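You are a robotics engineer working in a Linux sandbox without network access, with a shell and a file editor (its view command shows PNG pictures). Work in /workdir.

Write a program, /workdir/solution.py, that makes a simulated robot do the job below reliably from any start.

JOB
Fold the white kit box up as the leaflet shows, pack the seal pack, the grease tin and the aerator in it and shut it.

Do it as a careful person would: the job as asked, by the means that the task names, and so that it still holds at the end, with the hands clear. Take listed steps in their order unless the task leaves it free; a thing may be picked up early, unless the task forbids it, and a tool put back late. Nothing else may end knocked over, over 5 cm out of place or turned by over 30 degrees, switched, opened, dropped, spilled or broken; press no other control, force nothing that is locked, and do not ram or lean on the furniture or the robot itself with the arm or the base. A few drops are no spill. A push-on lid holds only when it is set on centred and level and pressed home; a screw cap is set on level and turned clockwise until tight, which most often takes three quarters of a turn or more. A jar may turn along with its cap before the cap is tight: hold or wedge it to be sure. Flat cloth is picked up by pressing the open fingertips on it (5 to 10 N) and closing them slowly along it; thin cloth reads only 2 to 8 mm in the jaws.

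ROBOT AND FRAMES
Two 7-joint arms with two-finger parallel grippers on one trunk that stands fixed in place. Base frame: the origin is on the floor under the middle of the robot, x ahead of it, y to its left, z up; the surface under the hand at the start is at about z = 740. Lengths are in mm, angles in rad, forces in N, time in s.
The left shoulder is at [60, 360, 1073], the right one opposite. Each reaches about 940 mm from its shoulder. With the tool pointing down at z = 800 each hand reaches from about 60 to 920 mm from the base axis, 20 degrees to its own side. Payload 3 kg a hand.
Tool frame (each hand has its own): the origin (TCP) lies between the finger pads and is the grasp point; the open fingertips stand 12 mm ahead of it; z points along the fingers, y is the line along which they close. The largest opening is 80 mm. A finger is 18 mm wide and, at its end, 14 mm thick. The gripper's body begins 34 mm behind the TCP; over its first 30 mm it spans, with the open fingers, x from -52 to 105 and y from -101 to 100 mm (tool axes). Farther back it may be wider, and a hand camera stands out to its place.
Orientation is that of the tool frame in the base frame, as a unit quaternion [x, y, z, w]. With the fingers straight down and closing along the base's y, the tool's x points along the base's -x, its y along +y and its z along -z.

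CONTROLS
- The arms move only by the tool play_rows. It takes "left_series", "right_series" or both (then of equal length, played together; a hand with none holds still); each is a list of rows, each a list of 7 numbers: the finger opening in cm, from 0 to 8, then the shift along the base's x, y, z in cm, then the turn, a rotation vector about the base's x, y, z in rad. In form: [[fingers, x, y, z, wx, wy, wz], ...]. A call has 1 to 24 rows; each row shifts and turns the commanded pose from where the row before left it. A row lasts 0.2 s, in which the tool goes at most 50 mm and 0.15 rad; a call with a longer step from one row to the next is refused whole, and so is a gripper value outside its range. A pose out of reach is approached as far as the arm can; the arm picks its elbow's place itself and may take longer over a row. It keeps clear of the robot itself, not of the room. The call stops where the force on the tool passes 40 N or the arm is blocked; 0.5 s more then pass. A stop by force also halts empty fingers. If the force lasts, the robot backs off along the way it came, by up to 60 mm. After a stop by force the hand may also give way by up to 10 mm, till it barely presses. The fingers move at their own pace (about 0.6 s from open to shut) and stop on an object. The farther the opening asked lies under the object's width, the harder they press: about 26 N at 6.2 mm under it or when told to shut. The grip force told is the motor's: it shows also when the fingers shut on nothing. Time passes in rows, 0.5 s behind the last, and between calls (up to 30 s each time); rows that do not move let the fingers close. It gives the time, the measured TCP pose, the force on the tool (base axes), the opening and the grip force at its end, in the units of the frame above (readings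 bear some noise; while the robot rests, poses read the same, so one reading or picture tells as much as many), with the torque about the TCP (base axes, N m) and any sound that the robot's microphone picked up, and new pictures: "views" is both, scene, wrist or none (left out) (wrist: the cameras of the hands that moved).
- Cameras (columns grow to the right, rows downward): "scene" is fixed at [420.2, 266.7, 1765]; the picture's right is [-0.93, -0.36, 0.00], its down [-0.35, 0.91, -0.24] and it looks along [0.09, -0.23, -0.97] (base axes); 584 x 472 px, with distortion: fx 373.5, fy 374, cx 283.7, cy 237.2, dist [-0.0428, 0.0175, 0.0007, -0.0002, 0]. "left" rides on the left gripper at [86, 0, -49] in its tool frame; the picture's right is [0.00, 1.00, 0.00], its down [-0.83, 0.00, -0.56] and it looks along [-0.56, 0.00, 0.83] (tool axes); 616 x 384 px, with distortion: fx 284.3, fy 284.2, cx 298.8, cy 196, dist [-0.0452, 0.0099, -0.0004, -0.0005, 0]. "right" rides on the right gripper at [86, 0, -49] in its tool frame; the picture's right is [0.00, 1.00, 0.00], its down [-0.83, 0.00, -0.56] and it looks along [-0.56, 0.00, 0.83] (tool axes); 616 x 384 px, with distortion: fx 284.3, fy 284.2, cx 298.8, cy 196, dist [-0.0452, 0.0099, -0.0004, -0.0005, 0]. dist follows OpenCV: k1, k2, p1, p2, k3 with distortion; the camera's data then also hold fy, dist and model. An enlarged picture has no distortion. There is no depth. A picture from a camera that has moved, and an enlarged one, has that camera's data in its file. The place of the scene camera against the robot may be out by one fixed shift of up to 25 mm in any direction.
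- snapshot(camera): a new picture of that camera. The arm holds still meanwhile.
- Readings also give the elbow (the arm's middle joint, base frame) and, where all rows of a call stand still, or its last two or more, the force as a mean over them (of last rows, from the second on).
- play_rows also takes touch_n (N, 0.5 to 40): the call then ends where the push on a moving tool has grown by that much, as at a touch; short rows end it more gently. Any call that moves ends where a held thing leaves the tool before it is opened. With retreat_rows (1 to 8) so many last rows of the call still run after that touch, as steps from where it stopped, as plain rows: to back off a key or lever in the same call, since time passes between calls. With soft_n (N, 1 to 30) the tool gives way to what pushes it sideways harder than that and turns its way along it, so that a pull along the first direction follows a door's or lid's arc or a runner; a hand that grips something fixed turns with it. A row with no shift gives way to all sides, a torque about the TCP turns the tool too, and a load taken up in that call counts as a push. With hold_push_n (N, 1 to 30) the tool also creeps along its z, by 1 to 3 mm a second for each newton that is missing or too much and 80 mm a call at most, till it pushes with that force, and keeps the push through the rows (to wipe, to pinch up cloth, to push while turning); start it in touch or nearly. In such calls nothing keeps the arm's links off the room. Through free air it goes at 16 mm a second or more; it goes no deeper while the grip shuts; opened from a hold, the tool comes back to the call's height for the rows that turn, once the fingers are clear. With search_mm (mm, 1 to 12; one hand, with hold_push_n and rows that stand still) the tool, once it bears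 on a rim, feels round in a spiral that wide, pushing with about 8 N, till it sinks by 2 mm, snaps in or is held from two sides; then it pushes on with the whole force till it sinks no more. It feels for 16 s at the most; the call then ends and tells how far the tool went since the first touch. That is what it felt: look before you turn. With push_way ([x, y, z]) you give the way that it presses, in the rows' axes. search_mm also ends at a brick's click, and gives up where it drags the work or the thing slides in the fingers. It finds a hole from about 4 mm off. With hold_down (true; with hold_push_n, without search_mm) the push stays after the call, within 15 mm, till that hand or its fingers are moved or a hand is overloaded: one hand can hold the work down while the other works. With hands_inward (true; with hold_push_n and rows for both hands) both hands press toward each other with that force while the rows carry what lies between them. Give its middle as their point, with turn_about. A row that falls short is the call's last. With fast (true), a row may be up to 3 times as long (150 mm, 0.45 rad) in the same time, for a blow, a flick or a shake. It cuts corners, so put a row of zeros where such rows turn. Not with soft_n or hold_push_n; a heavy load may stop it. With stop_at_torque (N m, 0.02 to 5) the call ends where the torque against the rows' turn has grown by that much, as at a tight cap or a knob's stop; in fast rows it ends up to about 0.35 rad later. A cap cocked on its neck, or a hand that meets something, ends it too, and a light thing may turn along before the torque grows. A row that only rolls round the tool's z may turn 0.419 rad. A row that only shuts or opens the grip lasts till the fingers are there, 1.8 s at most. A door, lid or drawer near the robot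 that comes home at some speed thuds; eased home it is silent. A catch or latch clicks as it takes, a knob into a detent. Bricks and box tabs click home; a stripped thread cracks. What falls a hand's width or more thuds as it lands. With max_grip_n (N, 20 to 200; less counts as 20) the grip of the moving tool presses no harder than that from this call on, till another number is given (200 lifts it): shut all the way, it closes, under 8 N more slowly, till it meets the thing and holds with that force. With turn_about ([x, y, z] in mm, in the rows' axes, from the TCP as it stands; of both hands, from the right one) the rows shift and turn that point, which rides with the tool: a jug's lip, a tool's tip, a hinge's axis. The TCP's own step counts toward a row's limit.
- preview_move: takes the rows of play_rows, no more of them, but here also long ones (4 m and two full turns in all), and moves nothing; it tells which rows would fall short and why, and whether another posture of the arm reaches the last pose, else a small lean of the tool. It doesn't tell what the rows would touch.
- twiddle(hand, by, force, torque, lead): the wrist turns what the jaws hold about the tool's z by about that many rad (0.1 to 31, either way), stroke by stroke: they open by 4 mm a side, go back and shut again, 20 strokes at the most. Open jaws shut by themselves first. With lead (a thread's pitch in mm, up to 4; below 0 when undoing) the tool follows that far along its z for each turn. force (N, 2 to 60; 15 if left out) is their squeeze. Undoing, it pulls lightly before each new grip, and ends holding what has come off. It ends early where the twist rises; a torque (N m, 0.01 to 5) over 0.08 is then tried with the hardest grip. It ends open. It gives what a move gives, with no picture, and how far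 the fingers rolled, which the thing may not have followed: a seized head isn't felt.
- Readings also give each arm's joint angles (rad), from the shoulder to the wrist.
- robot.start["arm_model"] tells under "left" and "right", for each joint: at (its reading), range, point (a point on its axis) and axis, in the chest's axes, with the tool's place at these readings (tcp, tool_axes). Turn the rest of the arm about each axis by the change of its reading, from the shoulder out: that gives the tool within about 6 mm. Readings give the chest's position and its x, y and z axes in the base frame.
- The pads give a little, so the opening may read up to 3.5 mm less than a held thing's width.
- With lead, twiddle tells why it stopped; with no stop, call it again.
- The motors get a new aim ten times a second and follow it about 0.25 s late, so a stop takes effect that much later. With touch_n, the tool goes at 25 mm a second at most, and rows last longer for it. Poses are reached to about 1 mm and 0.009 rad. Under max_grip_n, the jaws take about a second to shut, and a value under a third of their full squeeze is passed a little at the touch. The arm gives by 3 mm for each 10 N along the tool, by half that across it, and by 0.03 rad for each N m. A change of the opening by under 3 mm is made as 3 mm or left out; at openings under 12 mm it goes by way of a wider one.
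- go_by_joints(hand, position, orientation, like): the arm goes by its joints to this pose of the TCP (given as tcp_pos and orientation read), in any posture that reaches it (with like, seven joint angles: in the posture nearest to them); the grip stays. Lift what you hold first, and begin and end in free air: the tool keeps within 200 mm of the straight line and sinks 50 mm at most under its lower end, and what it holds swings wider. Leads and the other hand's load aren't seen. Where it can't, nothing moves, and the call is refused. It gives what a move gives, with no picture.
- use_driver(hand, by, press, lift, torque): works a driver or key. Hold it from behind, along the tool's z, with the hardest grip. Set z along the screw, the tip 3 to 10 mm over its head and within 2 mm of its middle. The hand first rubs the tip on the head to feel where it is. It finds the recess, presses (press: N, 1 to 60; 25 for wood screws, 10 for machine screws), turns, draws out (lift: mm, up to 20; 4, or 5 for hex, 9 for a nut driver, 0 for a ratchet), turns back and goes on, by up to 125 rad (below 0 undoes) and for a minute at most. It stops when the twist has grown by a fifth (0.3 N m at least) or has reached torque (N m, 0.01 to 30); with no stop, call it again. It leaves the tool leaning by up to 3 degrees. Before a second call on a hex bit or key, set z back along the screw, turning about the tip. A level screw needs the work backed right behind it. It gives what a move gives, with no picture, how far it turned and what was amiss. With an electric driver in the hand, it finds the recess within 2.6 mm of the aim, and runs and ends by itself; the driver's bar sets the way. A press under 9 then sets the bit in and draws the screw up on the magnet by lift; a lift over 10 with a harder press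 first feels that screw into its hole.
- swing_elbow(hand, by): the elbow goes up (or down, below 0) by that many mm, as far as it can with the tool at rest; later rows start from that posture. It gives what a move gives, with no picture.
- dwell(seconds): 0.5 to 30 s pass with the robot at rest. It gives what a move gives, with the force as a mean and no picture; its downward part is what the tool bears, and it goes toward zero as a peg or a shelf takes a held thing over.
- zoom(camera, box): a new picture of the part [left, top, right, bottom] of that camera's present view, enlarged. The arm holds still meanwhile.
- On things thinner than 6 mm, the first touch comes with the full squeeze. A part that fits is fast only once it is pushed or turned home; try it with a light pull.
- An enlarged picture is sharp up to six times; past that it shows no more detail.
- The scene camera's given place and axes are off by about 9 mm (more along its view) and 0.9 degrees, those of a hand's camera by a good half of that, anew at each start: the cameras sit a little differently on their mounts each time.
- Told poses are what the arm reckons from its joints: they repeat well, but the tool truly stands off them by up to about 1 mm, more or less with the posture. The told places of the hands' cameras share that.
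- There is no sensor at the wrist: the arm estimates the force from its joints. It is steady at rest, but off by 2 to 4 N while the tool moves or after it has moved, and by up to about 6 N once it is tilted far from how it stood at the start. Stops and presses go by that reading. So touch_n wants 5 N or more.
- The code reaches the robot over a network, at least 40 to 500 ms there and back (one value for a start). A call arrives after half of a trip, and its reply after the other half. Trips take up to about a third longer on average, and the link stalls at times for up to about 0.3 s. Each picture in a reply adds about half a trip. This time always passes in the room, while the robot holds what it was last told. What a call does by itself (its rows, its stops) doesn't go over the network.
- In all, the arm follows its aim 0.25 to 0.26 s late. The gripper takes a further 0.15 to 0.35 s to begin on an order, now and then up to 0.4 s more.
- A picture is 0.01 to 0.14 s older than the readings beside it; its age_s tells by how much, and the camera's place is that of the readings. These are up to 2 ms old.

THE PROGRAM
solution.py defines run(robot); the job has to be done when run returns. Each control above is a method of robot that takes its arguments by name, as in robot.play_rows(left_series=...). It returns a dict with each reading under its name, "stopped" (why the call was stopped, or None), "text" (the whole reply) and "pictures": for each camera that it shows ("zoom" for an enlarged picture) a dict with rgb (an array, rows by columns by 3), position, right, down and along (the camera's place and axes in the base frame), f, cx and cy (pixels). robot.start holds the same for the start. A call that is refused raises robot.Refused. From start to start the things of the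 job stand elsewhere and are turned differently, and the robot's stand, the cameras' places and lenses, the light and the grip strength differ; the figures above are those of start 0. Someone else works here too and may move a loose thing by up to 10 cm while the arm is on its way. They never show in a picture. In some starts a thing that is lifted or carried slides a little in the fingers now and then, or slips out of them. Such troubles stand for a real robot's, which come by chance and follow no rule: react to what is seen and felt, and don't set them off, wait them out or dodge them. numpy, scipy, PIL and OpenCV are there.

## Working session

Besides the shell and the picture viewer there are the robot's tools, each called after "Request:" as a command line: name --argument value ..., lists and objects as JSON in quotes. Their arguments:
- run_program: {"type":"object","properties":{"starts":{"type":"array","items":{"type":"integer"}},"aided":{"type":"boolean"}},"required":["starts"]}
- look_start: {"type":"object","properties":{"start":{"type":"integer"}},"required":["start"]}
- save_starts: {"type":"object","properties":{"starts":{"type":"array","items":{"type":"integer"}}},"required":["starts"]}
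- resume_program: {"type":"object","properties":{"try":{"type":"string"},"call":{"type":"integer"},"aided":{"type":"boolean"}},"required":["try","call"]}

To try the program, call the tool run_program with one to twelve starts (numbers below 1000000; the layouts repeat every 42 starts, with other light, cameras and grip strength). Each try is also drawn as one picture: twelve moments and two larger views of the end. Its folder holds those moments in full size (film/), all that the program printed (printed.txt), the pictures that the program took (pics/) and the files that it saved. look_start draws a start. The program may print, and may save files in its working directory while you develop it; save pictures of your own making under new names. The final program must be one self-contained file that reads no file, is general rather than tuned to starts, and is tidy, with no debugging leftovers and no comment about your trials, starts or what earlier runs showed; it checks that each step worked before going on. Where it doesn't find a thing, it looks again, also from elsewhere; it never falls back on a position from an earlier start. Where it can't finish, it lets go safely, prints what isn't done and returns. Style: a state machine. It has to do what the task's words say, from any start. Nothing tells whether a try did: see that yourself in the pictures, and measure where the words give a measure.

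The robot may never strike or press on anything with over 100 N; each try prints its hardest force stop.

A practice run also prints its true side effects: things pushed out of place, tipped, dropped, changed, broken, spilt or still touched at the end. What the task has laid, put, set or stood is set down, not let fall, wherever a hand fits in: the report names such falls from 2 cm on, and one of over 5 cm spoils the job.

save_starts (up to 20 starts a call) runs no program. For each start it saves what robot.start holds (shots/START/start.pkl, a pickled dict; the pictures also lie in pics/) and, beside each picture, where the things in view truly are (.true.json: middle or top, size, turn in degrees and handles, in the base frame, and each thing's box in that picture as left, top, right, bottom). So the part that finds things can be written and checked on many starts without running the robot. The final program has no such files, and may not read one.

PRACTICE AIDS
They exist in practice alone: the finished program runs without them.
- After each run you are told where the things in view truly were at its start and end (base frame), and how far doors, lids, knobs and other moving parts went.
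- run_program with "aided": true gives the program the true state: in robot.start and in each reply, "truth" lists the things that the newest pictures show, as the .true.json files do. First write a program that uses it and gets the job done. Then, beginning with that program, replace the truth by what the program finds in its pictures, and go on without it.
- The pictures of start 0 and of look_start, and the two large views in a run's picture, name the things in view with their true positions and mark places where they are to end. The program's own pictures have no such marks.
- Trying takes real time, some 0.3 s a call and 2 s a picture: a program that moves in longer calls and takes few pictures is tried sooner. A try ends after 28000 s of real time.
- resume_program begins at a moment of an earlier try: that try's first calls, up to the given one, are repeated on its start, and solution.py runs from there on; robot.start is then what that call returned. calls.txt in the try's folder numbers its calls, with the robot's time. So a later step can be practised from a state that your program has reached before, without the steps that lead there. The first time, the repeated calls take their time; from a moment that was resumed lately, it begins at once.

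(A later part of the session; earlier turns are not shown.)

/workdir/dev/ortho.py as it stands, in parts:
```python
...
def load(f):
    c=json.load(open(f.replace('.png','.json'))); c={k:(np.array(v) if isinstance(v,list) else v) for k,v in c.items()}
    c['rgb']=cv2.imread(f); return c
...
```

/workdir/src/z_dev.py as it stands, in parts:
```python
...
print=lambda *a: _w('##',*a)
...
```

```bash
cd /workdir/src; sed -n 325,540p e_job.py
```

```text
    def break_crease(self, side):
        """Press a pad against the flat side's cut edge and lift it by friction; tell whether it came up."""
        arms, hand, push = self.arms, self.fore, 14.0
        at, now = self.side_finger(side, 78)
        arms.go(hand, *[at(SIDE_HEIGHT + 7, z) for z in ((70, 12) if now()[1] > 45 else (12,))])
        arms.settle(hand)
        idle = self.felt(hand)
        arms.go(hand, at(SIDE_HEIGHT + 4, -2.5), step=4)
        floor = now()[1]
        radius = SIDE_HEIGHT - push / 2.3 - 2
        arms.go(hand, at(radius, -3.5), step=3)
        for start, end in ((0, 10), (10, 22), (22, 48)):
            arms.go(hand, *[at(radius * cos(a) - 2 * sin(a), floor + radius * sin(a) + 2 * cos(a))
                            for a in steps(start, end, (end - start) // 4)])
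            pressure = (self.felt(hand) - idle) @ vec(side * cos(end), 0, sin(end))
            if pressure < 2.5:
                break
            radius -= np.clip((push - pressure) / 2.5, -2, 3)
        else:
            arms.wait(2)
        arms.go(hand, at(SIDE_HEIGHT + 3, now()[1] * 0.8), at(SIDE_HEIGHT + 7, 12), step=8)
        return pressure >= 2.5

    def fold_over(self, side):
        """Push a started side far past upright, so that it springs back to about upright."""
        arms, hand = self.arms, self.fore
        at, now = self.side_finger(side, 70)
        start, overlap = 19, 13.8
        arms.go(hand, *[at(SIDE_HEIGHT + 7, z) for z in ((70, 12) if now()[1] > 45 else (12,))])
        arms.settle(hand)
        arms.go(hand, at(SIDE_HEIGHT + 6, 2), step=5)
        short = SIDE_HEIGHT - overlap
        arms.go(hand, *[at(SIDE_HEIGHT * cos(a) + 1.4 * sin(a) - 2, SIDE_HEIGHT * sin(a) - overlap) if a < 90 else
                        at(short * cos(a) - 0.6 * sin(a), 1.4 + short * sin(a) + 0.6 * cos(a))
                        for a in np.linspace(start, 150, 21)])
        arms.wait(8)
        arms.go(hand, at(now()[0] + 12, SIDE_HEIGHT + 6), at(10, 72), step=10)
        arms.settle(hand)

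    def ears(self):
        self.park(*SIDE_OF)
        self.locate(SIDES)
        self.hold_down(285, 24)
        for end, side in itertools.product((-1, 1), (FAR, NEAR)):
            if ("ear", side, end) not in self.folded:
                self.twist_ear(side, end)
        self.let_up()
        return self.front_wall

    def twist_ear(self, side, end):
        arms, hand = self.arms, self.fore
        ahead = self.way(0, end, 0)
        axis = np.cross(ahead, self.way(-side, 0, 0))

        def at(angle, height, gap):
            swing = turn(axis, angle)
            point = vec(SIDE_X * side, EAR_Y * end, height) + 43 * (swing @ ahead) @ self.box.axes
            return self.pose(point, swing @ self.stance(hand, 90), gap)

        arms.go(hand, at(0, 72, 40))
        arms.settle(hand)
        arms.go(hand, at(0, 30, 40), step=15)
        self.grip_card(hand, "ear")
        arms.go(hand, *[at(a, 31.5, 0) for a in steps(0, 135, 24)])
        arms.wait(8)
        self.check_grip(hand, "ear")
        arms.go(hand, *[at(a, 31.5, 0) for a in steps(135, 84, 8)])
        self.folded.add(("ear", side, end))
        self.box = self.box.changed({("ear", side, end): 80})
        arms.set_gap(hand, 24)
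        arms.go(hand, at(84, 72, 24), step=15)

    # ---- the rolled front wall

    def front_wall(self):
        arms = self.arms
        self.park(*SIDE_OF)
        self.locate(SIDES)
        clicks = arms.clicks
        self.raise_front_wall()
        self.roll_inner_wall()
        arms.set_gap(self.aft, 30)
        self.lift(*SIDE_OF)
        self.park(self.aft)
        rotation = self.stance(self.fore, 0)
        arms.go(self.fore, self.pose((0, -93, 90), rotation, 0), self.pose((0, -93, 64), rotation))
        arms.settle(self.fore)
        arms.go(self.fore, self.pose((0, -93, 45), rotation), step=4)
        self.lift(self.fore)
        if arms.clicks == clicks:
            raise Trouble("the front wall's tabs did not click home")
        self.box = self.box.changed({**LOCKED_WALL, **{name: 90 for name in SIDES},
                                     **{("ear", side, -1): 90 for side in (NEAR, FAR)}})
        return self.back_wall

    def front_finger(self, y, height, lean, gap=50.0, pad=False):
        """A pose of the fore hand by the back of its rear finger, or by the pad of its rear finger."""
        rotation = self.stance(self.fore, 0, 0, -lean)
        tip = pad_tip(rotation, self.way(0, -1, 0), gap) if pad else back_tip(rotation, self.way(0, 1, 0), gap)
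        return self.pose((-55, y, height), rotation, gap, tip)

    def raise_front_wall(self):
        """The aft hand tips the blank up by its near side, so that a finger gets below the front end."""
        arms, fore, aft, finger = self.arms, self.fore, self.aft, self.front_finger
        heel, grip = vec(0, FLAP_END, 0), vec(-SIDE_X, 53, 16)

        def tipped(angle, gap=0.0, lift=0.0):
            swing = self.tilt(0, angle)
            point = heel + (swing @ self.box.axes @ (grip - heel)) @ self.box.axes + UP * lift
            return self.pose(point, swing @ self.tilt(-2.5 * angle) @ self.stance(aft, 90, 0, 20), gap)

        arms.go(aft, tipped(0, 40, 70))
        self.check_unmoved(fore)
        arms.go(fore, finger(-215, 80, 10))
        arms.settle(aft)
        arms.go(aft, tipped(0, 40), step=15)
        self.grip_card(aft, "near side")
        arms.move({aft: [tipped(3.2)], fore: [finger(-215, 30, 10)]}, step=8)
        arms.settle(fore)
        arms.go(fore, finger(-212, 15.5, 10), step=8)
        arms.go(fore, finger(FRONT_END + 3.5, 15.5, 10), step=4)
        radius, angles = -FRONT_END - WALL_Y, steps(3.2, 0, 6)
        span = FLAP_END + WALL_Y
        arms.move({aft: [tipped(a) for a in angles],
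                   fore: [finger(FLAP_END - span * cos(a) - math.sqrt(radius ** 2 - (31.5 - span * sin(a)) ** 2) + CARD,
                                 15.5, 10) for a in angles]})
        arms.go(aft, tipped(0, 0, -3))
        arms.go(fore, *[finger(-WALL_Y - radius * cos(a) + 16 * sin(10), radius * sin(a) - 16 * cos(10), 10)
                        for a in steps(18.5, 90, 12)[:-1]], finger(-WALL_Y, 83, 10))

    def roll_inner_wall(self):
        """Roll the inner wall over the ears, then pinch both walls together while the fingers rise."""
        arms, hand, finger = self.arms, self.fore, self.front_finger
        path = []
        for angle in np.linspace(10, 150, 15):
            top = min(angle, 90) * 0.85
            y, z = (vec(-WALL_Y, 49.4) + 6.9 * vec(sin(top), cos(top)) +
                    (28 + 13 * min(1, angle / 140)) * vec(sin(angle), cos(angle)))
            lean = 10 * min(1, (150 - angle) / 50)
            if angle < 90:
                path.append(finger(y, z, lean))
            else:
                y -= 7 * (angle == 90)
                path.append(finger(y, z, lean, min(50, y + 98 + (150 - angle) / 4), pad=True))
        for start in range(0, len(path), 3):
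            arms.go(hand, *path[start:start + 3], step=3.5)
        for gap, height in ((25, 13), (21.5, 14), (18, 16), (15, 18), (12, 20), (8, 21), (0, 21)):
            width = max(gap, 9.5)
            arms.go(hand, finger(-98.5 + width, height, 0, width, pad=True)._replace(gap=gap))
            arms.wait(0.5)
        arms.shift(hand, -8 * UP, step=2)
        arms.set_gap(hand, 26)

    # ---- back wall, wings and flap

    def tray_grip(self, pitch, gap=0.0, lift=0.0):
        return self.pose(pitched(vec(-SIDE_X, 0, 26 + lift), pitch), self.stance(self.fore, 90, 0, -15 - pitch), gap)

    def hold_tray(self, free=(), seeds=()):
        """The fore hand takes the tray by its near side and keeps it until the flap is folded."""
        if self.tray_held:
            return
        self.park(*SIDE_OF)
        self.locate(free, seeds=seeds)
        self.arms.go(self.fore, self.tray_grip(0, 40, 55))
        self.check_unmoved(self.aft)
        self.arms.settle(self.fore)
        self.arms.go(self.fore, self.tray_grip(0, 40), step=15)
        self.grip_card(self.fore, "near side")
        self.tray_held = True

    def flap_grip(self, back, lid, flap, gap, x=30, pitch=0.0, off=0.0, pull=0.0):
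        """The aft hand's pose on the flap when the creases stand at these angles."""
        point = vec(x, WALL_Y, CARD / 2)
        for length, angle in ((WALL_HEIGHT, back), (LID_LENGTH + pull, back + lid), (21 + off, back + lid + flap)):
            point += length * vec(0, cos(angle), sin(angle))
        return self.pose(pitched(point, pitch), self.stance(self.aft, 0, 0, 90 - pitch - back - lid - flap), gap)

    def back_wall(self):
        """Tip the tray forward to get at the flap, then pull the lid upright by it."""
        arms, fore, aft, grip = self.arms, self.fore, self.aft, self.flap_grip
        self.hold_tray()
        arms.go(aft, self.pose((0, 400, 140), self.stance(aft, 45, 0, 30), 80), grip(-3, 0, 0, 80, pitch=22, off=45))
        arms.settle(aft)
        arms.go(fore, *[self.tray_grip(pitch) for pitch in steps(0, 22, 6)])
        arms.go(aft, grip(-3, 0, 0, 80, pitch=22), step=20)
        self.grip_card(aft, "flap")
        pitches = steps(22, 0, 7)
        arms.move({fore: [self.tray_grip(pitch, 0, -4 * (pitch == 0)) for pitch in pitches],
                   aft: [grip(22 - pitch, 0, 0, 0, pitch=pitch, pull=(22 - pitch) / 8) for pitch in pitches]})
        self.box = self.box.changed({"back": 38, "lid": 22})
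        arms.go(aft, *[grip(angle, 0, 0, 0, pull=3) for angle in steps(22, 90, 12)], grip(90, 12, -10, 0, pull=3))
        arms.wait(6)
        arms.go(aft, *[grip(90 - 30 * t, 12 + 38 * t, -10, 0) for t in steps(0, 1, 6)])
        arms.wait(6)
        self.check_grip(aft, "flap")
        arms.go(aft, grip(56, 38, 0, 0))
        arms.set_gap(aft, 80)
        arms.go(aft, grip(48, 26, 0, 80), step=15)
        self.draw_back(aft, 40)
        return self.wings

    def draw_back(self, hand, distance):
        self.arms.shift(hand, -distance * self.arms.aim[hand].rotation[:, 2], step=20)

    def measure_lid(self):
        """Find how the back wall and the lid stand, now that they have sprung back."""
        free = ["back", "lid"] + [name for name in (("wing", FAR), ("wing", NEAR), "flap") if name in self.folded]
        seeds = [{"back": back, "lid": lid} for back in range(18, 66, 5) for lid in range(4, 45, 8)]
        self.hold_tray(free, seeds)
        self.arms.go(self.aft, self.pose((0, 150, 340), self.stance(self.aft, 0, 0, 10), 80))
        self.arms.settle(self.aft)
        self.locate(free, [self.aft], seeds)

    def wings(self):
        for side in (FAR, NEAR):
```

```bash
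cd /workdir/src; cat z_dev.py res.py mk.sh dry.py qq.py; cd ..; cat lg.py dev/off.py; ls runs | tail -20
```

```text
# ======================= development wrappers
import inspect as _ins, time as _time
np.set_printoptions(precision=1,suppress=True,linewidth=200)
_log=open('log.txt','w'); _q=open('q.txt','w'); _T={}; _J=[]
def _w(*a): _log.write(' '.join(str(x) for x in a)+'\n'); _log.flush()
print=lambda *a: _w('##',*a)
_SHORT={'back wall':'bw','lid':'lid','right back ear':'rbe','right lid wing':'rw','left back ear':'lbe','left lid wing':'lw','lid flap':'flap','right side':'rs','left side':'ls','right front ear':'rfe','left front ear':'lfe','inner wall':'iw','front wall':'fw','wall top':'wt'}
_call=Arms.call; _last={}
def _call2(s,control,**k):
    try: r=_call(s,control,**k)
    except Trouble as e: _w('REFUSED',e); raise
    s.n=getattr(s,'n',0)+1
    fs=[f for f in _ins.stack(0)[1:] if 'self' in f.frame.f_locals and isinstance(f.frame.f_locals['self'],Job) and f.function[0]!='_']
    tag='<'.join(f.function for f in fs[:2])+(f':{fs[0].lineno}' if fs else '')
    for t in r.get('truth') or []: _T[t['name']]=t
    ch=''
    for n,t in _T.items():
        if 'now' in t and n[14:] in _SHORT:
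            if abs(t['now']-_last.get(n,0))>=1.5: ch+=f" {_SHORT[n[14:]]}={t['now']:.0f}"; _last[n]=t['now']
        elif n in ITEMS or n=='white kit box':
            v=vec(*t['centre'],t['tilt']/3)
            if n not in _last or np.abs(v-_last[n]).max()>2.5: ch+=f" {n.split()[-1]}@{v[0]:.0f},{v[1]:.0f},{v[2]:.0f}/{t['yaw']:.0f}/{t['tilt']}"; _last[n]=v
    j=_J[0]; B=j.box.axes if j.box else np.eye(3); hs=(j.fore,j.aft) if j.box else ('left','right')
    o=' '.join('%s[%.0f %.0f %.0f]g%.1f'%(c,*(s.force(h)@B),s.gap(h)) for c,h in zip('FA',hs))
    x=''.join(' !'+l[:260] for l in r['text'].split('\n') if 'out of reach' in l or l.startswith('heard'))
    if control=='play_rows': _q.write(repr((s.n,tag,[list(map(float,s.readings[h+'_joint angles'])) for h in SIDE_OF],'meet' in r['text']))+'\n'); _q.flush()
    if control!='snapshot' or ch: _w(s.n,tag,o,ch,('STOP '+r['stopped'][:150]) if r.get('stopped') else '',x)
    return r
Arms.call=_call2
_init=Job.__init__
def _init2(s,robot): _J[:]=[s]; _init(s,robot)
Job.__init__=_init2
def _err(box):
    t=_T.get('white kit box')
    if not t: return ''
    return 'err '+str(box.to_box(vec(*t['centre']))[:2])+' %.1f'%((t['yaw']-box['yaw']+180)%360-180)
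def _short(box): return ' '.join(f"{k if isinstance(k,str) else k[0]+''.join('-+'[i>0] for i in k[1:])}={v:.1f}" for k,v in box.values.items() if k not in LOCKED_WALL and k[0]!='ear')
_loc=Job.locate
def _loc2(s,*a,**k):
    v=_loc(s,*a,**k); _w('= LOCATE',_short(s.box),'sup %d %.2f'%support(v,s.box),_err(s.box)); return v
Job.locate=_loc2
_ct=Job.choose_target
def _ct2(s):
    t=_ct(s); _w('= SURVEY',_short(s.box),_err(s.box),'edge',s.plan.edge,'depth',s.plan.depth(t['y']-260,t['y']+260),'target',t['x'],{h[0]:m*vec(1,1,1,57,57,57) for h,m in s.arms.mounts.items()},[(i.place,i.heading and round(i.heading)) for i in s.items.values()]); return t
Job.choose_target=_ct2
_si=Job.sight
def _si2(s,name,hand):
    m=_si(s,name,hand); t=_T.get(name); i=s.items[name]
    _w('= SIGHT',name,m and round(m,1),i.place,*(['err',i.place-t['centre'][:2],i.heading and round((i.heading-t['yaw']+90)%180-90,1)] if t else [])); return m
Job.sight=_si2
import pickle as _pk, zlib as _z
_saved={}
def _save(s):
    _saved[getattr(s.arms,'n',0)]=dict(box=s.box and s.box.values,mounts={h:m.copy() for h,m in s.arms.mounts.items()},items={n:tuple(i) for n,i in s.items.items()},
      rest={k:_pk.loads(_pk.dumps(v)) for k,v in s.__dict__.items() if k not in('arms','box','plan','target','items') and not callable(v)},target=s.target and s.target.values,
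      aim={h:tuple(p) for h,p in s.arms.aim.items()},plan=s.plan and (s.plan.edge,_z.compress(_pk.dumps(s.plan.top))))
    _pk.dump(_saved,open('states.pkl','wb'))
def _wrap(name):
    f=getattr(Job,name)
    def g(s):
        _w('>>',name,'at',getattr(s.arms,'n',0),'clock',s.arms.readings.get('clock')); _save(s); return f(s)
    g.__name__=name; setattr(Job,name,g)
for _n in LEFT_TO_DO: _wrap(_n)
def _resume():
    i=Job.__init__
    def init(s,robot):
        i(s,robot); r=_RES; s.arms.n=_N
        s.box=Box(r['box']); s.target=Box(r['target']); s.arms.mounts.update(r['mounts']); s.items={n:Item(*v) for n,v in r['items'].items()}; s.__dict__.update(r['rest'])
        s.plan=BenchMap.__new__(BenchMap); s.plan.points=level_grid(BenchMap.XS,BenchMap.YS,1)[...,:2]; s.plan.edge=r['plan'][0]; s.plan.top=_pk.loads(_z.decompress(r['plan'][1])); s.plan.bench=s.plan.top; s.plan.tall=~s.plan.top&(s.plan.points[...,0]>s.plan.edge+150)&(abs(s.plan.points[...,1])<480)
        for h,p in r['aim'].items(): s.arms.aim[h]=s.arms.aim[h]._replace(gap=p[2])
        s.survey=getattr(s,_STATE)
    Job.__init__=init
"""python3 res.py RUN CALL STATE : build solution.py that resumes in STATE with the knowledge saved at or before CALL"""
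import sys,pickle,glob,os,subprocess,base64
run,call,state=sys.argv[1],int(sys.argv[2]),sys.argv[3]
d=glob.glob(f'/workdir/runs/{int(run):03d}_*')[0]
S=pickle.load(open(d+'/states.pkl','rb')); k=max(n for n in S if n<=call); print(d,'state of call',k)
open('/tmp/resume.py','w').write(f'''
import base64 as _b
_RES=_pk.loads(_b.b64decode({base64.b64encode(pickle.dumps(S[k]))!r})); _STATE={state!r}; _N={call}
_resume()
''')
subprocess.run(['/workdir/src/mk.sh','z_dev.py','/tmp/resume.py'])
#!/bin/bash
cd /workdir/src; cat a_head.py b_box.py c_see.py d_arms.py e_job.py "$@" > ../solution.py; python3 -m py_compile ../solution.py
import sys,pickle,numpy as np,os,inspect
from scipy.spatial.transform import Rotation as Rot
sys.path.insert(0,'/workdir/dev'); os.chdir('/tmp')
from kin import Arm
exec(compile(''.join(open('/workdir/src/'+f).read() for f in('a_head.py','b_box.py','c_see.py','d_arms.py','e_job.py')),'sol','exec'))
SPH=vec(*[(0,y,z,27) for y in(-75,-50,-25,0,25,50,75) for z in(-60,-84)],(-40,0,-60,24),(86,0,-64,24),(55,0,-75,18),(0,0,-125,48),(0,0,-170,48),(0,0,-215,50),(0,0,-5,18))
def hull(arm,p,R):
    pts=p+SPH[:,:3]@R.T; w=p-R[:,2]*207; j=arm.P[4]; el=arm.P[3]; u=-arm.Ax[4]*np.sign(-arm.Ax[4]@(el-j)); b=arm.Ax[5]
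    a=[(w+j)/2,j,j+45*b,j+85*b,j+85*b+60*u,j+75*b+120*u,j+35*b+180*u,j+240*u,j+(el-j)*.8,el]
    return np.vstack([pts,a]),np.r_[SPH[:,3],[52,52,52,48,40,40,48,58,60,70]]
class Fake:
    global MG; MG=np.r_[np.full(17,-8),[28]*3,0,[28]*10]
    class Refused(Exception): pass
    def __init__(s):
        s.start=pickle.load(open('/workdir/shots/24/start.pkl','rb')); s.st=dict(s.start); s.st['text']=''; s.st['stopped']=None; s.st['heard']='click'; s.n=0; s.arm={h:Arm(s.start,h) for h in SIDE_OF}; s.out={}
    def play_rows(s,left_series=None,right_series=None,**k):
        s.n+=1; fs=[f for f in inspect.stack(0)[1:] if isinstance(f.frame.f_locals.get('self'),Job) and f.function not in('park','lift','draw_back')]; tag=f'{fs[0].function}:{fs[0].lineno}' if fs else 'x'
        o=s.out.setdefault(tag,[1e9,None,0,9,''])
        for i in range(len(left_series or right_series)):
            hs=[]
            for h,r in(('left',left_series),('right',right_series)):
                if r:
                    r=np.array(r[i]); assert np.linalg.norm(r[1:4])<=5.001 and np.linalg.norm(r[4:])<=0.1501 and 0<=r[0]<=8,(tag,r)
                    s.st[h+'_tcp_pos']=list(np.array(s.st[h+'_tcp_pos'])+10*r[1:4]); s.st[h+'_finger_gap']=max(r[0]*10,s.w)
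                    s.st[h+'_orientation']=list((Rot.from_rotvec(r[4:])*Rot.from_quat(s.st[h+'_orientation'])).as_quat())
                p,R=np.array(s.st[h+'_tcp_pos']),Rot.from_quat(s.st[h+'_orientation']).as_matrix()
                if r is not None or not hasattr(s.arm[h],'P'):
                    e,m,j=s.arm[h].track(p,R,6); o[2]=max(o[2],e)
                    if m<o[3]: o[3]=m; o[4]=f'{h[0]}{j}'
                hs.append(hull(s.arm[h],p,R))
            D=np.linalg.norm(hs[0][0][:,None]-hs[1][0][None],axis=2)-hs[0][1][:,None]-hs[1][1][None]
            D=D-np.maximum(MG[:,None],MG[None])
            if D.min()<o[0]: o[0]=D.min(); o[1]=tuple(int(x) for x in np.unravel_index(D.argmin(),D.shape))
        if os.environ.get('Q') and os.environ['Q'] in tag: print(tag,np.round(s.arm['left'].q,2),np.round(s.arm['right'].q,2))
        return dict(s.st)
    def dwell(s,**k): return dict(s.st)
    w=2.5
Job.locate=Job.check_unmoved=lambda *a,**k:None
Arms.view=Arms.straighten=lambda *a:None
Job.sight=lambda *a:0
LIM=float(sys.argv[1])
for at in [tuple(map(float,a.split(','))) for a in sys.argv[2:]]:
    f=Fake(); j=Job(f); j.box=Box(dict(zip(PLACE,at))); sg=SIDE_OF[j.fore]
    class P: points=np.array([[[2000.,0]]]); top=np.zeros((1,1),bool); tall=top; edge=0
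    j.plan=P; j.items={n:Item(n,vec(*p),h,30) for n,p,h in(('seal pack',(560,450),30),('grease tin',(700,450),None),('aerator',(600,-450),None))}
    for x,y,z,spin,lean in SURVEY_POSES: j.arms.move({hand:[Pose(vec(x,y*side,z),upright(hand,spin,lean),80)] for hand,side in SIDE_OF.items()})
    j.calibration_views(); bc=Job.break_crease; j.break_crease=lambda side: bc(j,side) or True
    for st in(j.sides,j.ears,j.front_wall,j.back_wall,j.wings,j.flap): st()
    for n in ITEMS: f.w=ITEMS[n].width; j.pack()
    f.w=2.5
    for st in(j.tuck_wings,j.tuck_flap,j.inspect): st()
    out={}
    for t,o in f.out.items():
        k=t.split(':')[0]; p=out.setdefault(k,[1e9,None,0,9,'']); 
        if o[0]<p[0]: p[:2]=o[0],f'{t[-4:]}{o[1]}'.replace(' ','')
        p[2]=max(p[2],o[2])
        if o[3]<p[3]: p[3:]=o[3:]
    f.out=out
    print(at,'calls',f.n,'; '.join(f'{t}'+(f' {o[0]:.0f}@{o[1]}' if o[0]<LIM else '')+(f' ERR {o[2]:.0f}' if o[2]>3 else '')+(f' {o[4]} {o[3]:.2f}' if o[3]<0.05 else '') for t,o in f.out.items() if o[0]<LIM or o[2]>3 or o[3]<0.05),flush=True)
import sys,pickle,glob,numpy as np
sys.path.insert(0,'/workdir/dev'); from kin import Arm
st=pickle.load(open('/workdir/shots/24/start.pkl','rb'))
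src=open('/workdir/src/dry.py').read(); vec=lambda *a: np.array(a,float)
exec(src[src.index('SPH='):src.index('class Fake')])
A=[Arm(st,h) for h in('left','right')]; lim=float(sys.argv[1])
for run in sys.argv[2:]:
  out={}
  for l in open(glob.glob(f'/workdir/runs/{int(run):03d}_*')[0]+'/q.txt'):
    n,tag,qs,meet=eval(l); hs=[]; m=[]
    for a,q in zip(A,qs):
        q=np.array(q); p,R,a.P,a.Ax=a.fk(q); hs.append(hull(a,p,R)); m.append(np.minimum(q-a.rng[:,0],a.rng[:,1]-q))
    D=np.linalg.norm(hs[0][0][:,None]-hs[1][0][None],axis=2)-hs[0][1][:,None]-hs[1][1][None]; m=np.array(m)
    if D.min()<lim or meet or m.min()<0.12:
        o=(D.min(),f"{n} {tag} {D.min():.0f} {tuple(int(x) for x in np.unravel_index(D.argmin(),D.shape))} q3 {qs[0][2]:.2f} {qs[1][2]:.2f}"+(' MEET' if meet else '')+(f" lim {'lr'[m.argmin()//7]}{m.argmin()%7+1} {m.min():.2f}" if m.min()<0.12 else ''))
        out[tag,meet]=min(out.get((tag,meet),o),o)
  print('; '.join(o[1] for o in out.values()))
"""lg.py [n last runs | run numbers >= 50] [-c ctx] [-s state] : condensed logs"""
import sys,glob,re
a=sys.argv[1:]; ctx=5; st=None; brief='-b' in a
if brief: a.remove('-b')
if '-c' in a: i=a.index('-c'); ctx=int(a[i+1]); del a[i:i+2]
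if '-s' in a: i=a.index('-s'); st=a[i+1].split(','); del a[i:i+2]
R=sorted(glob.glob('/workdir/runs/*'),key=lambda d:int(d.split('/')[-1].split('_')[0]))
a=list(map(int,a)) or [1]
R=R[-a[0]:] if a[0]<50 else [d for d in R if int(d.split('/')[-1].split('_')[0]) in a]
def sq(l): return re.sub(r' +',' ',l).replace('[ ','[').replace(' ]',']').replace('array','').replace('-0 ','0 ').replace('-0]','0]').replace('g80.0','').rstrip()[:260]
for d in R:
    print('==',d.split('/')[-1])
    try: L=open(d+'/log.txt').read().split('\n')
    except FileNotFoundError: L=[]
    cur=None; show=set()
    for i,l in enumerate(L):
        if l.startswith('>>'): cur=l.split()[1]
        if st:
            if cur in st: show.add(i)
            continue
        if l.startswith('##') and ':' in l and 'Not done' not in l: show|=set(range(max(0,i-ctx),i+1))
        if l.startswith(('##','REFUSED','= SURVEY')) or 'out of reach' in l or ('STOP' in l and 'as much as' not in l) or (not brief and l.startswith('= LOC')): show.add(i)
    for i in sorted(show): print(sq(L[i]))
    try: print(open(d+'/printed.txt').read()[-1200:],end='')
    except FileNotFoundError: pass
import sys,json,glob,numpy as np,cv2,os,pickle
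exec(compile(''.join(open('/workdir/src/'+f).read() for f in('a_head.py','b_box.py','c_see.py','d_arms.py','e_job.py')),'sol','exec'))
np.set_printoptions(precision=1,suppress=True,linewidth=200)
def pic(f):
    j=json.load(open(f[:-4]+'.json')); j['rgb']=cv2.imread(f)[...,::-1]; return j
def pics(run): return [f for f in sorted(glob.glob(glob.glob(f'/workdir/runs/{run}*')[0]+'/pics/*.png')) if '/000_' not in f]
def view(f,m): return View('left' if 'left' in os.path.basename(f) else 'right',pic(f),m)
def state(run,n=None):
    S=pickle.load(open(glob.glob(f'/workdir/runs/{run}*')[0]+'/states.pkl','rb')); ks=sorted(S)
    return S[ks[1] if n is None else max(k for k in ks if k<=n)]
def draw(v,box):
    im=np.clip(v.rgb,0,255).astype(np.uint8)[...,::-1].copy()
    for o in box.outlines():
        al=np.linspace(o,np.roll(o,-1,0),4,endpoint=False,axis=1).reshape(-1,3); cv2.polylines(im,[np.int32(np.clip(v.project(al)[0],-3000,3000)*16)],True,(255,120,0),1,cv2.LINE_AA,4)
    for p in v.edges(box,2.5).pixels: cv2.circle(im,tuple(np.int32(np.round(p))),1,(0,0,255),-1)
    return im
057_start24
058_start24
059_start24
060_start24
061_start24
062_start24
063_start24
064_start24
065_start24
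066_start0
066_start17
066_start31
066_start5
067_start5
068_start12
068_start17
068_start22
068_start25
068_start27
068_start5
```

```bash
cd /workdir; python3 lg.py 68 -s front_wall | grep -v '^$' | awk '/== 068_start(5|22|27)$/{p=1} /== 068_start(12|17|25)$/{p=0} p' | cut -c1-200 | head -150
```

```text
== 068_start22
>> front_wall at 138 clock 251.1
139 park<front_wall:704 F[-1 0 0]g79.9 A[1 0 -1]g79.9
= LOCATE x=621.2 y=-82.9 yaw=2.0 side+=82.1 side-=84.2 sup 342 0.79 err [-0.2 0.9] 0.0
142 raise_front_wall<front_wall:1033 F[0 2 1]g79.9 A[1 1 -1]g40.0
144 raise_front_wall<front_wall:1035 F[0 1 1]g50.0 A[1 1 -1]g40.0
145 raise_front_wall<front_wall:1037 F[-1 1 0]g50.0 A[1 1 1]g40.0
146 grip_card<raise_front_wall:709 F[0 1 0]g50.0 A[1 1 1]g2.7 ls=90
147 raise_front_wall<front_wall:1039 F[0 1 0]g50.0 A[1 2 -1]g2.7 box@621,-82,758/2/4 ls=80 bw=1
148 raise_front_wall<front_wall:1041 F[0 1 0]g50.0 A[1 2 -1]g2.7
149 raise_front_wall<front_wall:1042 F[0 -4 -1]g49.4 A[0 6 0]g2.7
150 raise_front_wall<front_wall:1045 F[0 -2 0]g49.7 A[2 5 1]g2.7 box@621,-80,742/2/0 ls=90 fw=10 wt=7 iw=6
151 raise_front_wall<front_wall:1048 F[0 -2 0]g49.7 A[0 4 7]g2.7
152 raise_front_wall<front_wall:1049 F[-1 -1 2]g49.7 A[3 4 4]g2.7 lfe=89 fw=84 rfe=88 rs=79
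153 roll_inner_wall<front_wall:1067 F[0 -4 -1]g49.4 A[2 4 5]g2.7 fw=91 wt=14 iw=11 rfe=92
154 roll_inner_wall<front_wall:1067 F[0 -6 2]g49.4 A[2 5 5]g2.7 lfe=106 wt=41 iw=12 rfe=97
155 roll_inner_wall<front_wall:1067 F[0 -4 7]g49.4 A[4 6 4]g2.7 lfe=109 wt=57 iw=27 rfe=99 rs=83
156 roll_inner_wall<front_wall:1067 F[-1 2 4]g50.2 A[3 3 6]g2.7 lfe=90 wt=69 iw=51 rfe=94 rs=87
157 roll_inner_wall<front_wall:1067 F[-1 1 4]g28.9 A[4 1 3]g2.7 wt=96 iw=52 rfe=90 rs=90
158 roll_inner_wall<front_wall:1070 F[1 2 4]g23.2 A[4 1 4]g2.7 wt=97 iw=60
159 roll_inner_wall<front_wall:1071 F[0 2 4]g23.5 A[4 1 4]g2.7
160 roll_inner_wall<front_wall:1070 F[-1 5 3]g22.4 A[4 0 4]g2.7 fw=89 iw=62
161 roll_inner_wall<front_wall:1071 F[0 4 3]g22.4 A[3 0 4]g2.7
162 roll_inner_wall<front_wall:1070 F[0 5 1]g20.8 A[4 -1 5]g2.7 box@620,-83,742/2/0 wt=92 iw=69
163 roll_inner_wall<front_wall:1071 F[0 5 1]g20.8 A[4 -1 4]g2.7
164 roll_inner_wall<front_wall:1070 F[0 4 0]g18.1 A[4 -1 5]g2.7 wt=84 iw=81
165 roll_inner_wall<front_wall:1071 F[-1 5 0]g18.1 A[4 -1 5]g2.7
166 roll_inner_wall<front_wall:1070 F[0 0 0]g11.6 A[3 0 2]g2.7 wt=70 iw=108 rs=88 STOP stopped in row 1 (right hand): the held thing left the tool; the commanded pose is now the measured one
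167 roll_inner_wall<front_wall:1070 F[1 2 0]g11.6 A[2 0 0]g2.7
168 roll_inner_wall<front_wall:1071 F[1 2 0]g11.6 A[2 0 0]g2.7
169 roll_inner_wall<front_wall:1070 F[-1 3 0]g9.2 A[3 -2 1]g2.7 iw=110
170 roll_inner_wall<front_wall:1071 F[-1 3 0]g9.2 A[3 -2 0]g2.7
171 roll_inner_wall<front_wall:1070 F[-1 2 0]g9.2 A[3 -1 1]g2.7
172 roll_inner_wall<front_wall:1071 F[-1 2 0]g9.2 A[3 -1 0]g2.7
173 roll_inner_wall<front_wall:1072 F[-5 1 15]g9.2 A[5 -2 -1]g2.7
174 roll_inner_wall<front_wall:1073 F[0 1 -1]g26.2 A[2 0 0]g2.7
175 roll_inner_wall<front_wall:1073 F[-1 1 1]g26.2 A[2 0 -1]g2.7
176 roll_inner_wall<front_wall:1073 F[-1 1 0]g26.2 A[2 0 0]g2.7
177 front_wall:1003 F[-1 1 0]g26.2 A[2 0 -1]g29.7
178 lift<front_wall:693 F[-2 3 -1]g26.2 A[0 0 0]g29.7
179 park<front_wall:704 F[-1 2 -1]g26.2 A[0 0 0]g79.7 lid=0
180 front_wall:1007 F[0 1 0]g0.0 A[1 1 0]g79.7
181 front_wall:1009 F[-6 -1 14]g0.0 A[1 1 0]g79.7 iw=108
182 lift<front_wall:693 F[-1 1 -1]g0.0 A[1 1 0]g79.7
## front_wall: the front wall's tabs did not click home
183 let_go:1409 F[-1 1 -1]g0.0 A[1 1 0]g79.7
184 draw_back<let_go:1125 F[-1 1 -1]g0.0 A[2 2 -1]g79.7
185 let_go:1409 F[-1 0 0]g21.9 A[2 2 -1]g79.7
186 draw_back<let_go:1125 F[0 1 -1]g21.9 A[2 2 -1]g79.7
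187 let_go:1413 F[-1 0 1]g21.9 A[1 -1 -1]g79.7
188 let_go:1413 F[-1 3 1]g21.9 A[0 0 0]g79.7
189 let_go:1414 F[0 2 0]g79.9 A[1 1 1]g79.7
>> front_wall at 189 clock 324.6
190 park<front_wall:704 F[0 1 0]g79.9 A[1 1 0]g79.7
191 park<front_wall:706 F[0 2 0]g79.9 A[1 2 0]g79.7
= LOCATE x=620.9 y=-83.5 yaw=2.1 side+=88.5 side-=90.0 sup 242 0.56 err [0.2 1.5] -0.1
194 raise_front_wall<front_wall:1033 F[-1 1 -1]g79.9 A[2 0 0]g39.7
196 raise_front_wall<front_wall:1035 F[-1 3 0]g50.0 A[2 1 0]g39.7
197 raise_front_wall<front_wall:1037 F[0 1 0]g50.0 A[0 2 -1]g39.7
198 grip_card<raise_front_wall:709 F[0 1 0]g50.0 A[0 2 -1]g2.7
199 raise_front_wall<front_wall:1039 F[0 1 0]g50.0 A[2 1 -1]g2.7 box@621,-81,772/2/7
200 raise_front_wall<front_wall:1041 F[0 1 -1]g50.0 A[2 1 -1]g2.7
201 raise_front_wall<front_wall:1042 F[-2 1 -1]g50.0 A[2 1 -1]g2.7
202 raise_front_wall<front_wall:1045 F[-2 0 0]g50.0 A[2 0 -1]g2.7 box@620,-82,742/2/0 lfe=88 fw=52 wt=51 iw=63 rfe=83 rs=85
203 raise_front_wall<front_wall:1048 F[-2 1 0]g50.0 A[2 1 3]g2.7 ls=91
204 raise_front_wall<front_wall:1049 F[-1 0 -2]g50.0 A[1 -2 3]g2.7
205 roll_inner_wall<front_wall:1067 F[-1 1 0]g50.0 A[2 -2 3]g2.7
206 roll_inner_wall<front_wall:1067 F[-1 2 1]g50.0 A[1 -2 4]g2.7
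207 roll_inner_wall<front_wall:1067 F[-4 -5 12]g50.5 A[1 0 5]g2.7 fw=57 wt=66 iw=46 rfe=92
208 roll_inner_wall<front_wall:1067 F[0 -2 4]g50.2 A[2 2 -2]g2.7 box@621,-79,742/3/0 wt=79 iw=30 rfe=85 STOP stopped in row 7 (right hand): the force on the tool passed its limit at 41 N (the readings
## front_wall: stopped in row 7 (right hand): the force on the tool passed its limit at 41 N (the readings are from after the stop); the commanded pose is now the measured one
209 let_go:1409 F[-1 -1 5]g50.2 A[3 0 -1]g24.8 lfe=85 ls=86
210 draw_back<let_go:1125 F[-1 -1 4]g50.2 A[2 1 0]g24.8
211 let_go:1409 F[0 0 -1]g72.1 A[2 1 0]g24.8 lfe=82 ls=83 fw=51 wt=56 iw=35 rfe=81 rs=82
212 draw_back<let_go:1125 F[-1 1 0]g72.1 A[2 1 0]g24.8
213 let_go:1413 F[0 1 -2]g72.1 A[1 0 -1]g24.8
214 let_go:1413 F[-1 2 -1]g72.1 A[1 1 0]g24.8
215 let_go:1414 F[0 2 0]g79.9 A[2 1 2]g79.9
>> front_wall at 215 clock 366.4
216 park<front_wall:704 F[0 1 0]g79.9 A[1 1 0]g79.9
217 park<front_wall:706 F[-1 1 0]g79.9 A[2 1 -1]g79.9
= LOCATE x=621.2 y=-78.9 yaw=2.3 side+=82.3 side-=84.7 sup 252 0.59 err [-0.1 0.9] 0.7
220 raise_front_wall<front_wall:1033 F[-1 1 0]g79.9 A[2 1 1]g40.0
222 raise_front_wall<front_wall:1035 F[-1 1 0]g50.0 A[1 1 0]g40.0
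223 raise_front_wall<front_wall:1037 F[-1 1 0]g50.0 A[4 1 0]g40.0
224 grip_card<raise_front_wall:709 F[-1 1 0]g50.0 A[3 1 0]g2.7 lfe=88 ls=90
225 raise_front_wall<front_wall:1039 F[-1 2 1]g50.0 A[2 1 0]g2.7 box@622,-77,760/2/4 lfe=80 ls=80
226 raise_front_wall<front_wall:1041 F[0 1 -1]g50.0 A[3 1 0]g2.7
227 raise_front_wall<front_wall:1042 F[0 0 0]g50.0 A[3 1 0]g2.7
228 raise_front_wall<front_wall:1045 F[0 3 1]g50.0 A[4 0 0]g2.7 box@621,-77,742/2/0 lfe=87 ls=90
229 raise_front_wall<front_wall:1048 F[0 3 1]g50.0 A[2 0 5]g2.7
230 raise_front_wall<front_wall:1049 F[-1 1 -1]g50.0 A[3 0 4]g2.7
231 roll_inner_wall<front_wall:1067 F[0 1 -1]g50.0 A[3 0 3]g2.7
232 roll_inner_wall<front_wall:1067 F[-2 1 1]g50.0 A[2 0 4]g2.7
233 roll_inner_wall<front_wall:1067 F[-3 -5 12]g50.5 A[3 1 2]g2.7 fw=56 wt=72 rfe=88
234 roll_inner_wall<front_wall:1067 F[0 0 5]g50.2 A[3 4 0]g2.7 wt=78 iw=30 rfe=85 rs=86 STOP stopped in row 7 (right hand): the force on the tool passed its limit at 42 N (the readings are from after 
## front_wall: stopped in row 7 (right hand): the force on the tool passed its limit at 42 N (the readings are from after the stop); the commanded pose is now the measured one
235 let_go:1409 F[-1 -2 7]g50.2 A[3 1 -1]g24.8 lfe=85 ls=86
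236 draw_back<let_go:1125 F[-1 -2 7]g50.2 A[0 0 -2]g24.8
237 let_go:1409 F[-1 1 0]g72.1 A[0 1 -2]g24.8 box@622,-74,742/3/0 lfe=82 ls=83 fw=51 wt=57 iw=35 rfe=81 rs=82
238 draw_back<let_go:1125 F[0 2 -1]g72.1 A[0 1 -2]g24.8
239 let_go:1413 F[0 1 -1]g72.1 A[1 1 -1]g24.8
240 let_go:1413 F[-1 1 0]g72.1 A[1 2 -1]g24.8
241 let_go:1414 F[1 2 0]g79.9 A[1 0 0]g79.7
## Not done: front_wall, back_wall, wings, flap, pack, tuck_wings, tuck_flap, inspect
== 068_start27
>> front_wall at 122 clock 246.9
123 park<front_wall:704 F[0 2 2] A[0 -1 2]
= LOCATE x=594.6 y=81.8 yaw=179.6 side+=81.4 side-=83.6 sup 313 0.73 err [0.4 -0.2] 0.4
126 raise_front_wall<front_wall:1033 F[-2 4 1] A[0 0 1]g40.0
128 raise_front_wall<front_wall:1035 F[0 0 0]g50.0 A[-1 0 0]g40.0
129 raise_front_wall<front_wall:1037 F[-1 0 1]g50.0 A[0 0 0]g40.0
130 grip_card<raise_front_wall:709 F[-1 0 0]g50.0 A[-1 0 1]g2.8 rs=90
131 raise_front_wall<front_wall:1039 F[-2 2 1]g50.0 A[-1 1 -1]g2.8 box@597,81,760/180/4 rs=80
132 raise_front_wall<front_wall:1041 F[-1 2 2]g50.0 A[-1 1 -1]g2.8
133 raise_front_wall<front_wall:1042 F[0 -2 0]g49.0 A[-1 5 -1]g2.8
134 raise_front_wall<front_wall:1045 F[-1 -2 0]g49.2 A[-1 2 1]g2.8 box@596,80,742/179/0 iw=6 wt=7 fw=10 rs=90
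135 raise_front_wall<front_wall:1048 F[-1 -2 0]g49.2 A[-1 2 5]g2.8
136 raise_front_wall<front_wall:1049 F[-1 -2 -1]g49.6 A[0 2 4]g2.8 rfe=89 fw=85 lfe=88 ls=79
137 roll_inner_wall<front_wall:1067 F[-1 -5 1]g48.8 A[0 3 4]g2.8 rfe=91 iw=11 wt=14 fw=91 lfe=92
138 roll_inner_wall<front_wall:1067 F[0 -4 3]g48.8 A[0 4 3]g2.8 rfe=102 iw=13 wt=40 lfe=97
139 roll_inner_wall<front_wall:1067 F[-2 -5 8]g49.0 A[0 4 3]g2.8 rfe=108 iw=24 wt=60 lfe=100 ls=84
140 roll_inner_wall<front_wall:1067 F[-1 2 2]g50.0 A[-1 4 6]g2.8 rfe=90 iw=44 wt=73 lfe=94 ls=87
141 roll_inner_wall<front_wall:1067 F[0 0 4]g29.6 A[1 1 5]g2.8 iw=49 wt=97 lfe=91 ls=90
142 roll_inner_wall<front_wall:1070 F[-2 1 0]g24.0 A[1 0 -1]g2.8 iw=58 STOP stopped in row 1 (left hand): the held thing left the tool; the commanded pose is now the measured one
143 roll_inner_wall<front_wall:1070 F[0 4 6]g23.6 A[0 0 0]g2.8
144 roll_inner_wall<front_wall:1071 F[0 4 5]g23.6 A[0 0 -1]g2.8
145 roll_inner_wall<front_wall:1070 F[-1 5 3]g22.8 A[0 -3 0]g2.8 iw=61
146 roll_inner_wall<front_wall:1071 F[-2 4 4]g22.8 A[0 -3 1]g2.8
147 roll_inner_wall<front_wall:1070 F[-1 6 1]g21.8 A[0 -4 0]g2.8 box@595,83,742/180/0 iw=64 fw=89
148 roll_inner_wall<front_wall:1071 F[-1 6 1]g21.6 A[0 -4 0]g2.8
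149 roll_inner_wall<front_wall:1070 F[-1 6 0]g20.0 A[1 -4 2]g2.8 iw=72 wt=90
150 roll_inner_wall<front_wall:1071 F[-1 5 0]g19.8 A[0 -4 2]g2.8
151 roll_inner_wall<front_wall:1070 F[0 7 1]g18.0 A[0 -5 3]g2.8 iw=81 wt=84
152 roll_inner_wall<front_wall:1071 F[0 7 2]g17.6 A[0 -5 2]g2.8 iw=82
153 roll_inner_wall<front_wall:1070 F[1 8 -1]g17.0 A[0 -5 3]g2.8 iw=86 wt=81 bw=2
154 roll_inner_wall<front_wall:1071 F[2 7 0]g16.8 A[1 -6 3]g2.8
155 roll_inner_wall<front_wall:1070 F[2 7 0]g16.6 A[1 -6 2]g2.8
156 roll_inner_wall<front_wall:1071 F[2 7 0]g16.6 A[1 -6 3]g2.8 iw=87
157 roll_inner_wall<front_wall:1072 F[-2 3 6]g16.8 A[2 -7 0]g2.8 wt=80 bw=0 ls=88
158 roll_inner_wall<front_wall:1073 F[1 2 0]g26.4 A[-1 -1 2]g2.8 iw=84 wt=76
159 front_wall:1003 F[1 1 0]g26.4 A[0 0 1]g29.8 box@595,86,741/179/0 iw=77
160 lift<front_wall:693 F[0 2 0]g26.4 A[-1 0 2]g29.8 box@593,94,783/180/9 iw=74 bw=2
161 park<front_wall:704 F[0 3 -2]g26.4 A[0 -1 1] lid=2
162 front_wall:1007 F[-2 2 0]g15.2 A[0 0 1] box@648,87,769/179/10 iw=88 wt=79 bw=5
163 front_wall:1009 F[-1 2 1]g14.8 A[0 -1 1] box@649,85,756/179/6
164 lift<front_wall:693 F[-1 0 0]g13.4 A[0 0 1] box@649,86,785/179/8 iw=96 wt=74 bw=1
## front_wall: the front wall's tabs did not click home
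165 let_go:1409 F[-1 -1 0]g13.2 A[0 -1 1]
166 draw_back<let_go:1125 F[-2 0 1]g13.2 A[1 0 2] iw=98
```

```bash
cd /workdir; python3 lg.py 68 -s front_wall | grep -v '^$' | awk '/== 068_start(5|12|25)$/{p=1} /== 068_start(22|17|27)$/{p=0} p' | grep -E '==|roll_inner|front_wall:1009|LOCATE' | grep -v ':1071' | cut -c1-170 | sed 's/<front_wall//' 
```

```text
== 068_start12
= LOCATE x=544.1 y=81.7 yaw=178.2 side+=82.2 side-=82.8 sup 339 0.86 err [-0. 1.7] -0.2
195 roll_inner_wall:1067 F[0 -6 0]g49.2 A[2 4 5]g2.8 iw=11 wt=17 fw=91 lfe=92
196 roll_inner_wall:1067 F[0 -7 2]g49.0 A[3 5 4]g2.8 rfe=104 iw=13 wt=42 lfe=97
197 roll_inner_wall:1067 F[1 -5 6]g49.2 A[2 5 4]g2.8 rfe=108 iw=23 wt=61 lfe=100 ls=84
198 roll_inner_wall:1067 F[0 2 4]g50.2 A[2 2 5]g2.8 rfe=90 iw=45 wt=73 lfe=94 ls=87
199 roll_inner_wall:1067 F[0 0 7]g29.2 A[1 1 4]g2.8 iw=50 wt=97 lfe=90 ls=90
200 roll_inner_wall:1070 F[2 2 5]g25.4 A[0 1 5]g2.8 iw=58
202 roll_inner_wall:1070 F[1 0 4]g22.6 A[0 0 5]g2.8 iw=62 fw=89
204 roll_inner_wall:1070 F[1 3 2]g21.6 A[1 -2 4]g2.8 box@544,82,742/178/0 iw=65 wt=94
206 roll_inner_wall:1070 F[2 2 0]g19.6 A[0 -2 8]g2.8 iw=74 wt=88
208 roll_inner_wall:1070 F[3 3 -1]g17.2 A[-1 -2 7]g2.8 iw=84 wt=82 bw=1
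210 roll_inner_wall:1070 F[2 -1 -1]g12.0 A[-2 -1 7]g2.8 iw=104 wt=71 ls=88
212 roll_inner_wall:1070 F[0 0 -1]g9.2 A[-2 -2 6]g2.8 iw=108
214 roll_inner_wall:1072 F[-3 -3 9]g9.2 A[-1 -1 4]g2.8 wt=73
215 roll_inner_wall:1073 F[-1 -1 2]g26.4 A[0 0 4]g2.8 iw=104 wt=75
221 front_wall:1009 F[-6 -1 14]g0.0 A[0 -1 -2]g79.6 iw=98 wt=81 !heard: click, click
== 068_start5
= LOCATE x=620.2 y=81.3 yaw=176.7 side+=82.1 side-=84.4 sup 350 0.81 err [-0.1 1.3] 0.3
163 roll_inner_wall:1067 F[-1 -6 0]g49.4 A[0 5 4]g2.8 rfe=91 fw=91 wt=14 iw=11 lfe=92
164 roll_inner_wall:1067 F[0 -8 2]g49.2 A[-1 6 4]g2.8 rfe=108 wt=41 iw=13 lfe=98
165 roll_inner_wall:1067 F[-1 -6 7]g49.4 A[0 7 4]g2.8 rfe=110 wt=59 ls=84 iw=23 lfe=100
166 roll_inner_wall:1067 F[0 -1 4]g50.0 A[-2 6 6]g2.8 rfe=90 wt=68 ls=87 iw=50 lfe=94
167 roll_inner_wall:1067 F[-2 -4 8]g27.3 A[-1 5 3]g2.8 wt=94 ls=90 iw=54 lfe=92
168 roll_inner_wall:1070 F[-1 -1 2]g25.1 A[0 2 0]g2.8 wt=97 iw=57 lfe=90 STOP stopped in row 1 (left hand): the held thing left the tool; the commanded pose is
169 roll_inner_wall:1070 F[-1 2 4]g24.5 A[0 1 -2]g2.8
171 roll_inner_wall:1070 F[1 3 1]g21.9 A[0 -2 0]g2.8 fw=89 wt=94 iw=65
173 roll_inner_wall:1070 F[0 3 -1]g19.1 A[0 -2 0]g2.8 box@620,82,742/177/0 iw=81
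175 roll_inner_wall:1070 F[-1 3 -1]g16.9 A[1 -2 0]g2.8 wt=79 iw=88
177 roll_inner_wall:1070 F[-1 3 -2]g12.7 A[-1 -2 1]g2.8 wt=71 ls=88 iw=103
179 roll_inner_wall:1070 F[0 3 -2]g9.9 A[1 -2 1]g2.8 wt=70 iw=109
181 roll_inner_wall:1070 F[1 3 -2]g9.2 A[-1 -2 1]g2.8 wt=72
183 roll_inner_wall:1072 F[-1 3 5]g9.2 A[2 -4 -1]g2.8
184 roll_inner_wall:1073 F[0 0 0]g26.2 A[0 0 0]g2.8 wt=74 iw=105
189 front_wall:1009 F[-3 0 13]g0.0 A[-1 0 -1] wt=81 iw=98 !heard: click, click
== 068_start25
= LOCATE x=555.5 y=82.3 yaw=178.7 side+=81.5 side-=83.9 sup 381 0.88 err [-0.5 0.3] 0.3
170 roll_inner_wall:1067 F[-1 -5 -1]g49.3 A[0 3 8]g2.8 rfe=92 iw=12 wt=15 fw=91 lfe=92
171 roll_inner_wall:1067 F[0 -5 -1]g49.0 A[-1 7 7]g2.8 rfe=108 wt=41 lfe=98
172 roll_inner_wall:1067 F[-3 -7 7]g49.3 A[-1 4 8]g2.8 iw=26 wt=59 lfe=100 ls=84
173 roll_inner_wall:1067 F[-1 2 5]g50.1 A[-1 5 6]g2.8 rfe=90 iw=52 wt=68 lfe=94 ls=87
174 roll_inner_wall:1067 F[-2 1 3]g29.1 A[0 1 4]g2.8 wt=96 fw=89 lfe=90 ls=90
175 roll_inner_wall:1070 F[-1 4 2]g24.4 A[0 -1 4]g2.8 iw=60
177 roll_inner_wall:1070 F[-4 5 -1]g22.7 A[0 -2 6]g2.8 box@555,82,742/179/0 iw=63
179 roll_inner_wall:1070 F[-5 6 -1]g21.0 A[0 -2 5]g2.8 iw=70 wt=91
181 roll_inner_wall:1070 F[-3 5 -2]g18.8 A[-1 -2 6]g2.8 iw=79 wt=85
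183 roll_inner_wall:1070 F[-3 3 -5]g14.3 A[0 -2 6]g2.8 iw=97 wt=74 ls=88
185 roll_inner_wall:1070 F[-2 0 -6]g10.4 A[-1 1 8]g2.8 iw=108 wt=70
187 roll_inner_wall:1070 F[-2 1 -8]g9.2 A[-1 3 9]g2.8 wt=71
189 roll_inner_wall:1072 F[-3 0 7]g9.2 A[1 -1 7]g2.8
190 roll_inner_wall:1073 F[-2 1 2]g26.3 A[0 -1 6]g2.8 iw=104 wt=75
195 front_wall:1009 F[-5 0 14]g0.0 A[0 0 -1]g80.1 iw=98 wt=81 !heard: click, click
```

```bash
cd /workdir; ls runs/068_start27 runs/068_start27/film | head -40; cat shots/24/pics/*scene*.true.json | python3 -c "
import json,sys
for t in json.load(sys.stdin): print({k:v for k,v in t.items() if k not in ('box',)})" 2>/dev/null | cut -c1-330 | head -30
```

```text
runs/068_start27:
calls.txt
film
film.png
log.txt
pics
printed.txt
q.txt
solution.py
states.pkl

runs/068_start27/film:
00_0s.png
01_23s.png
02_41s.png
03_67s.png
04_98s.png
05_120s.png
06_152s.png
07_186s.png
08_240s.png
09_301s.png
10_356s.png
11_423s.png
```

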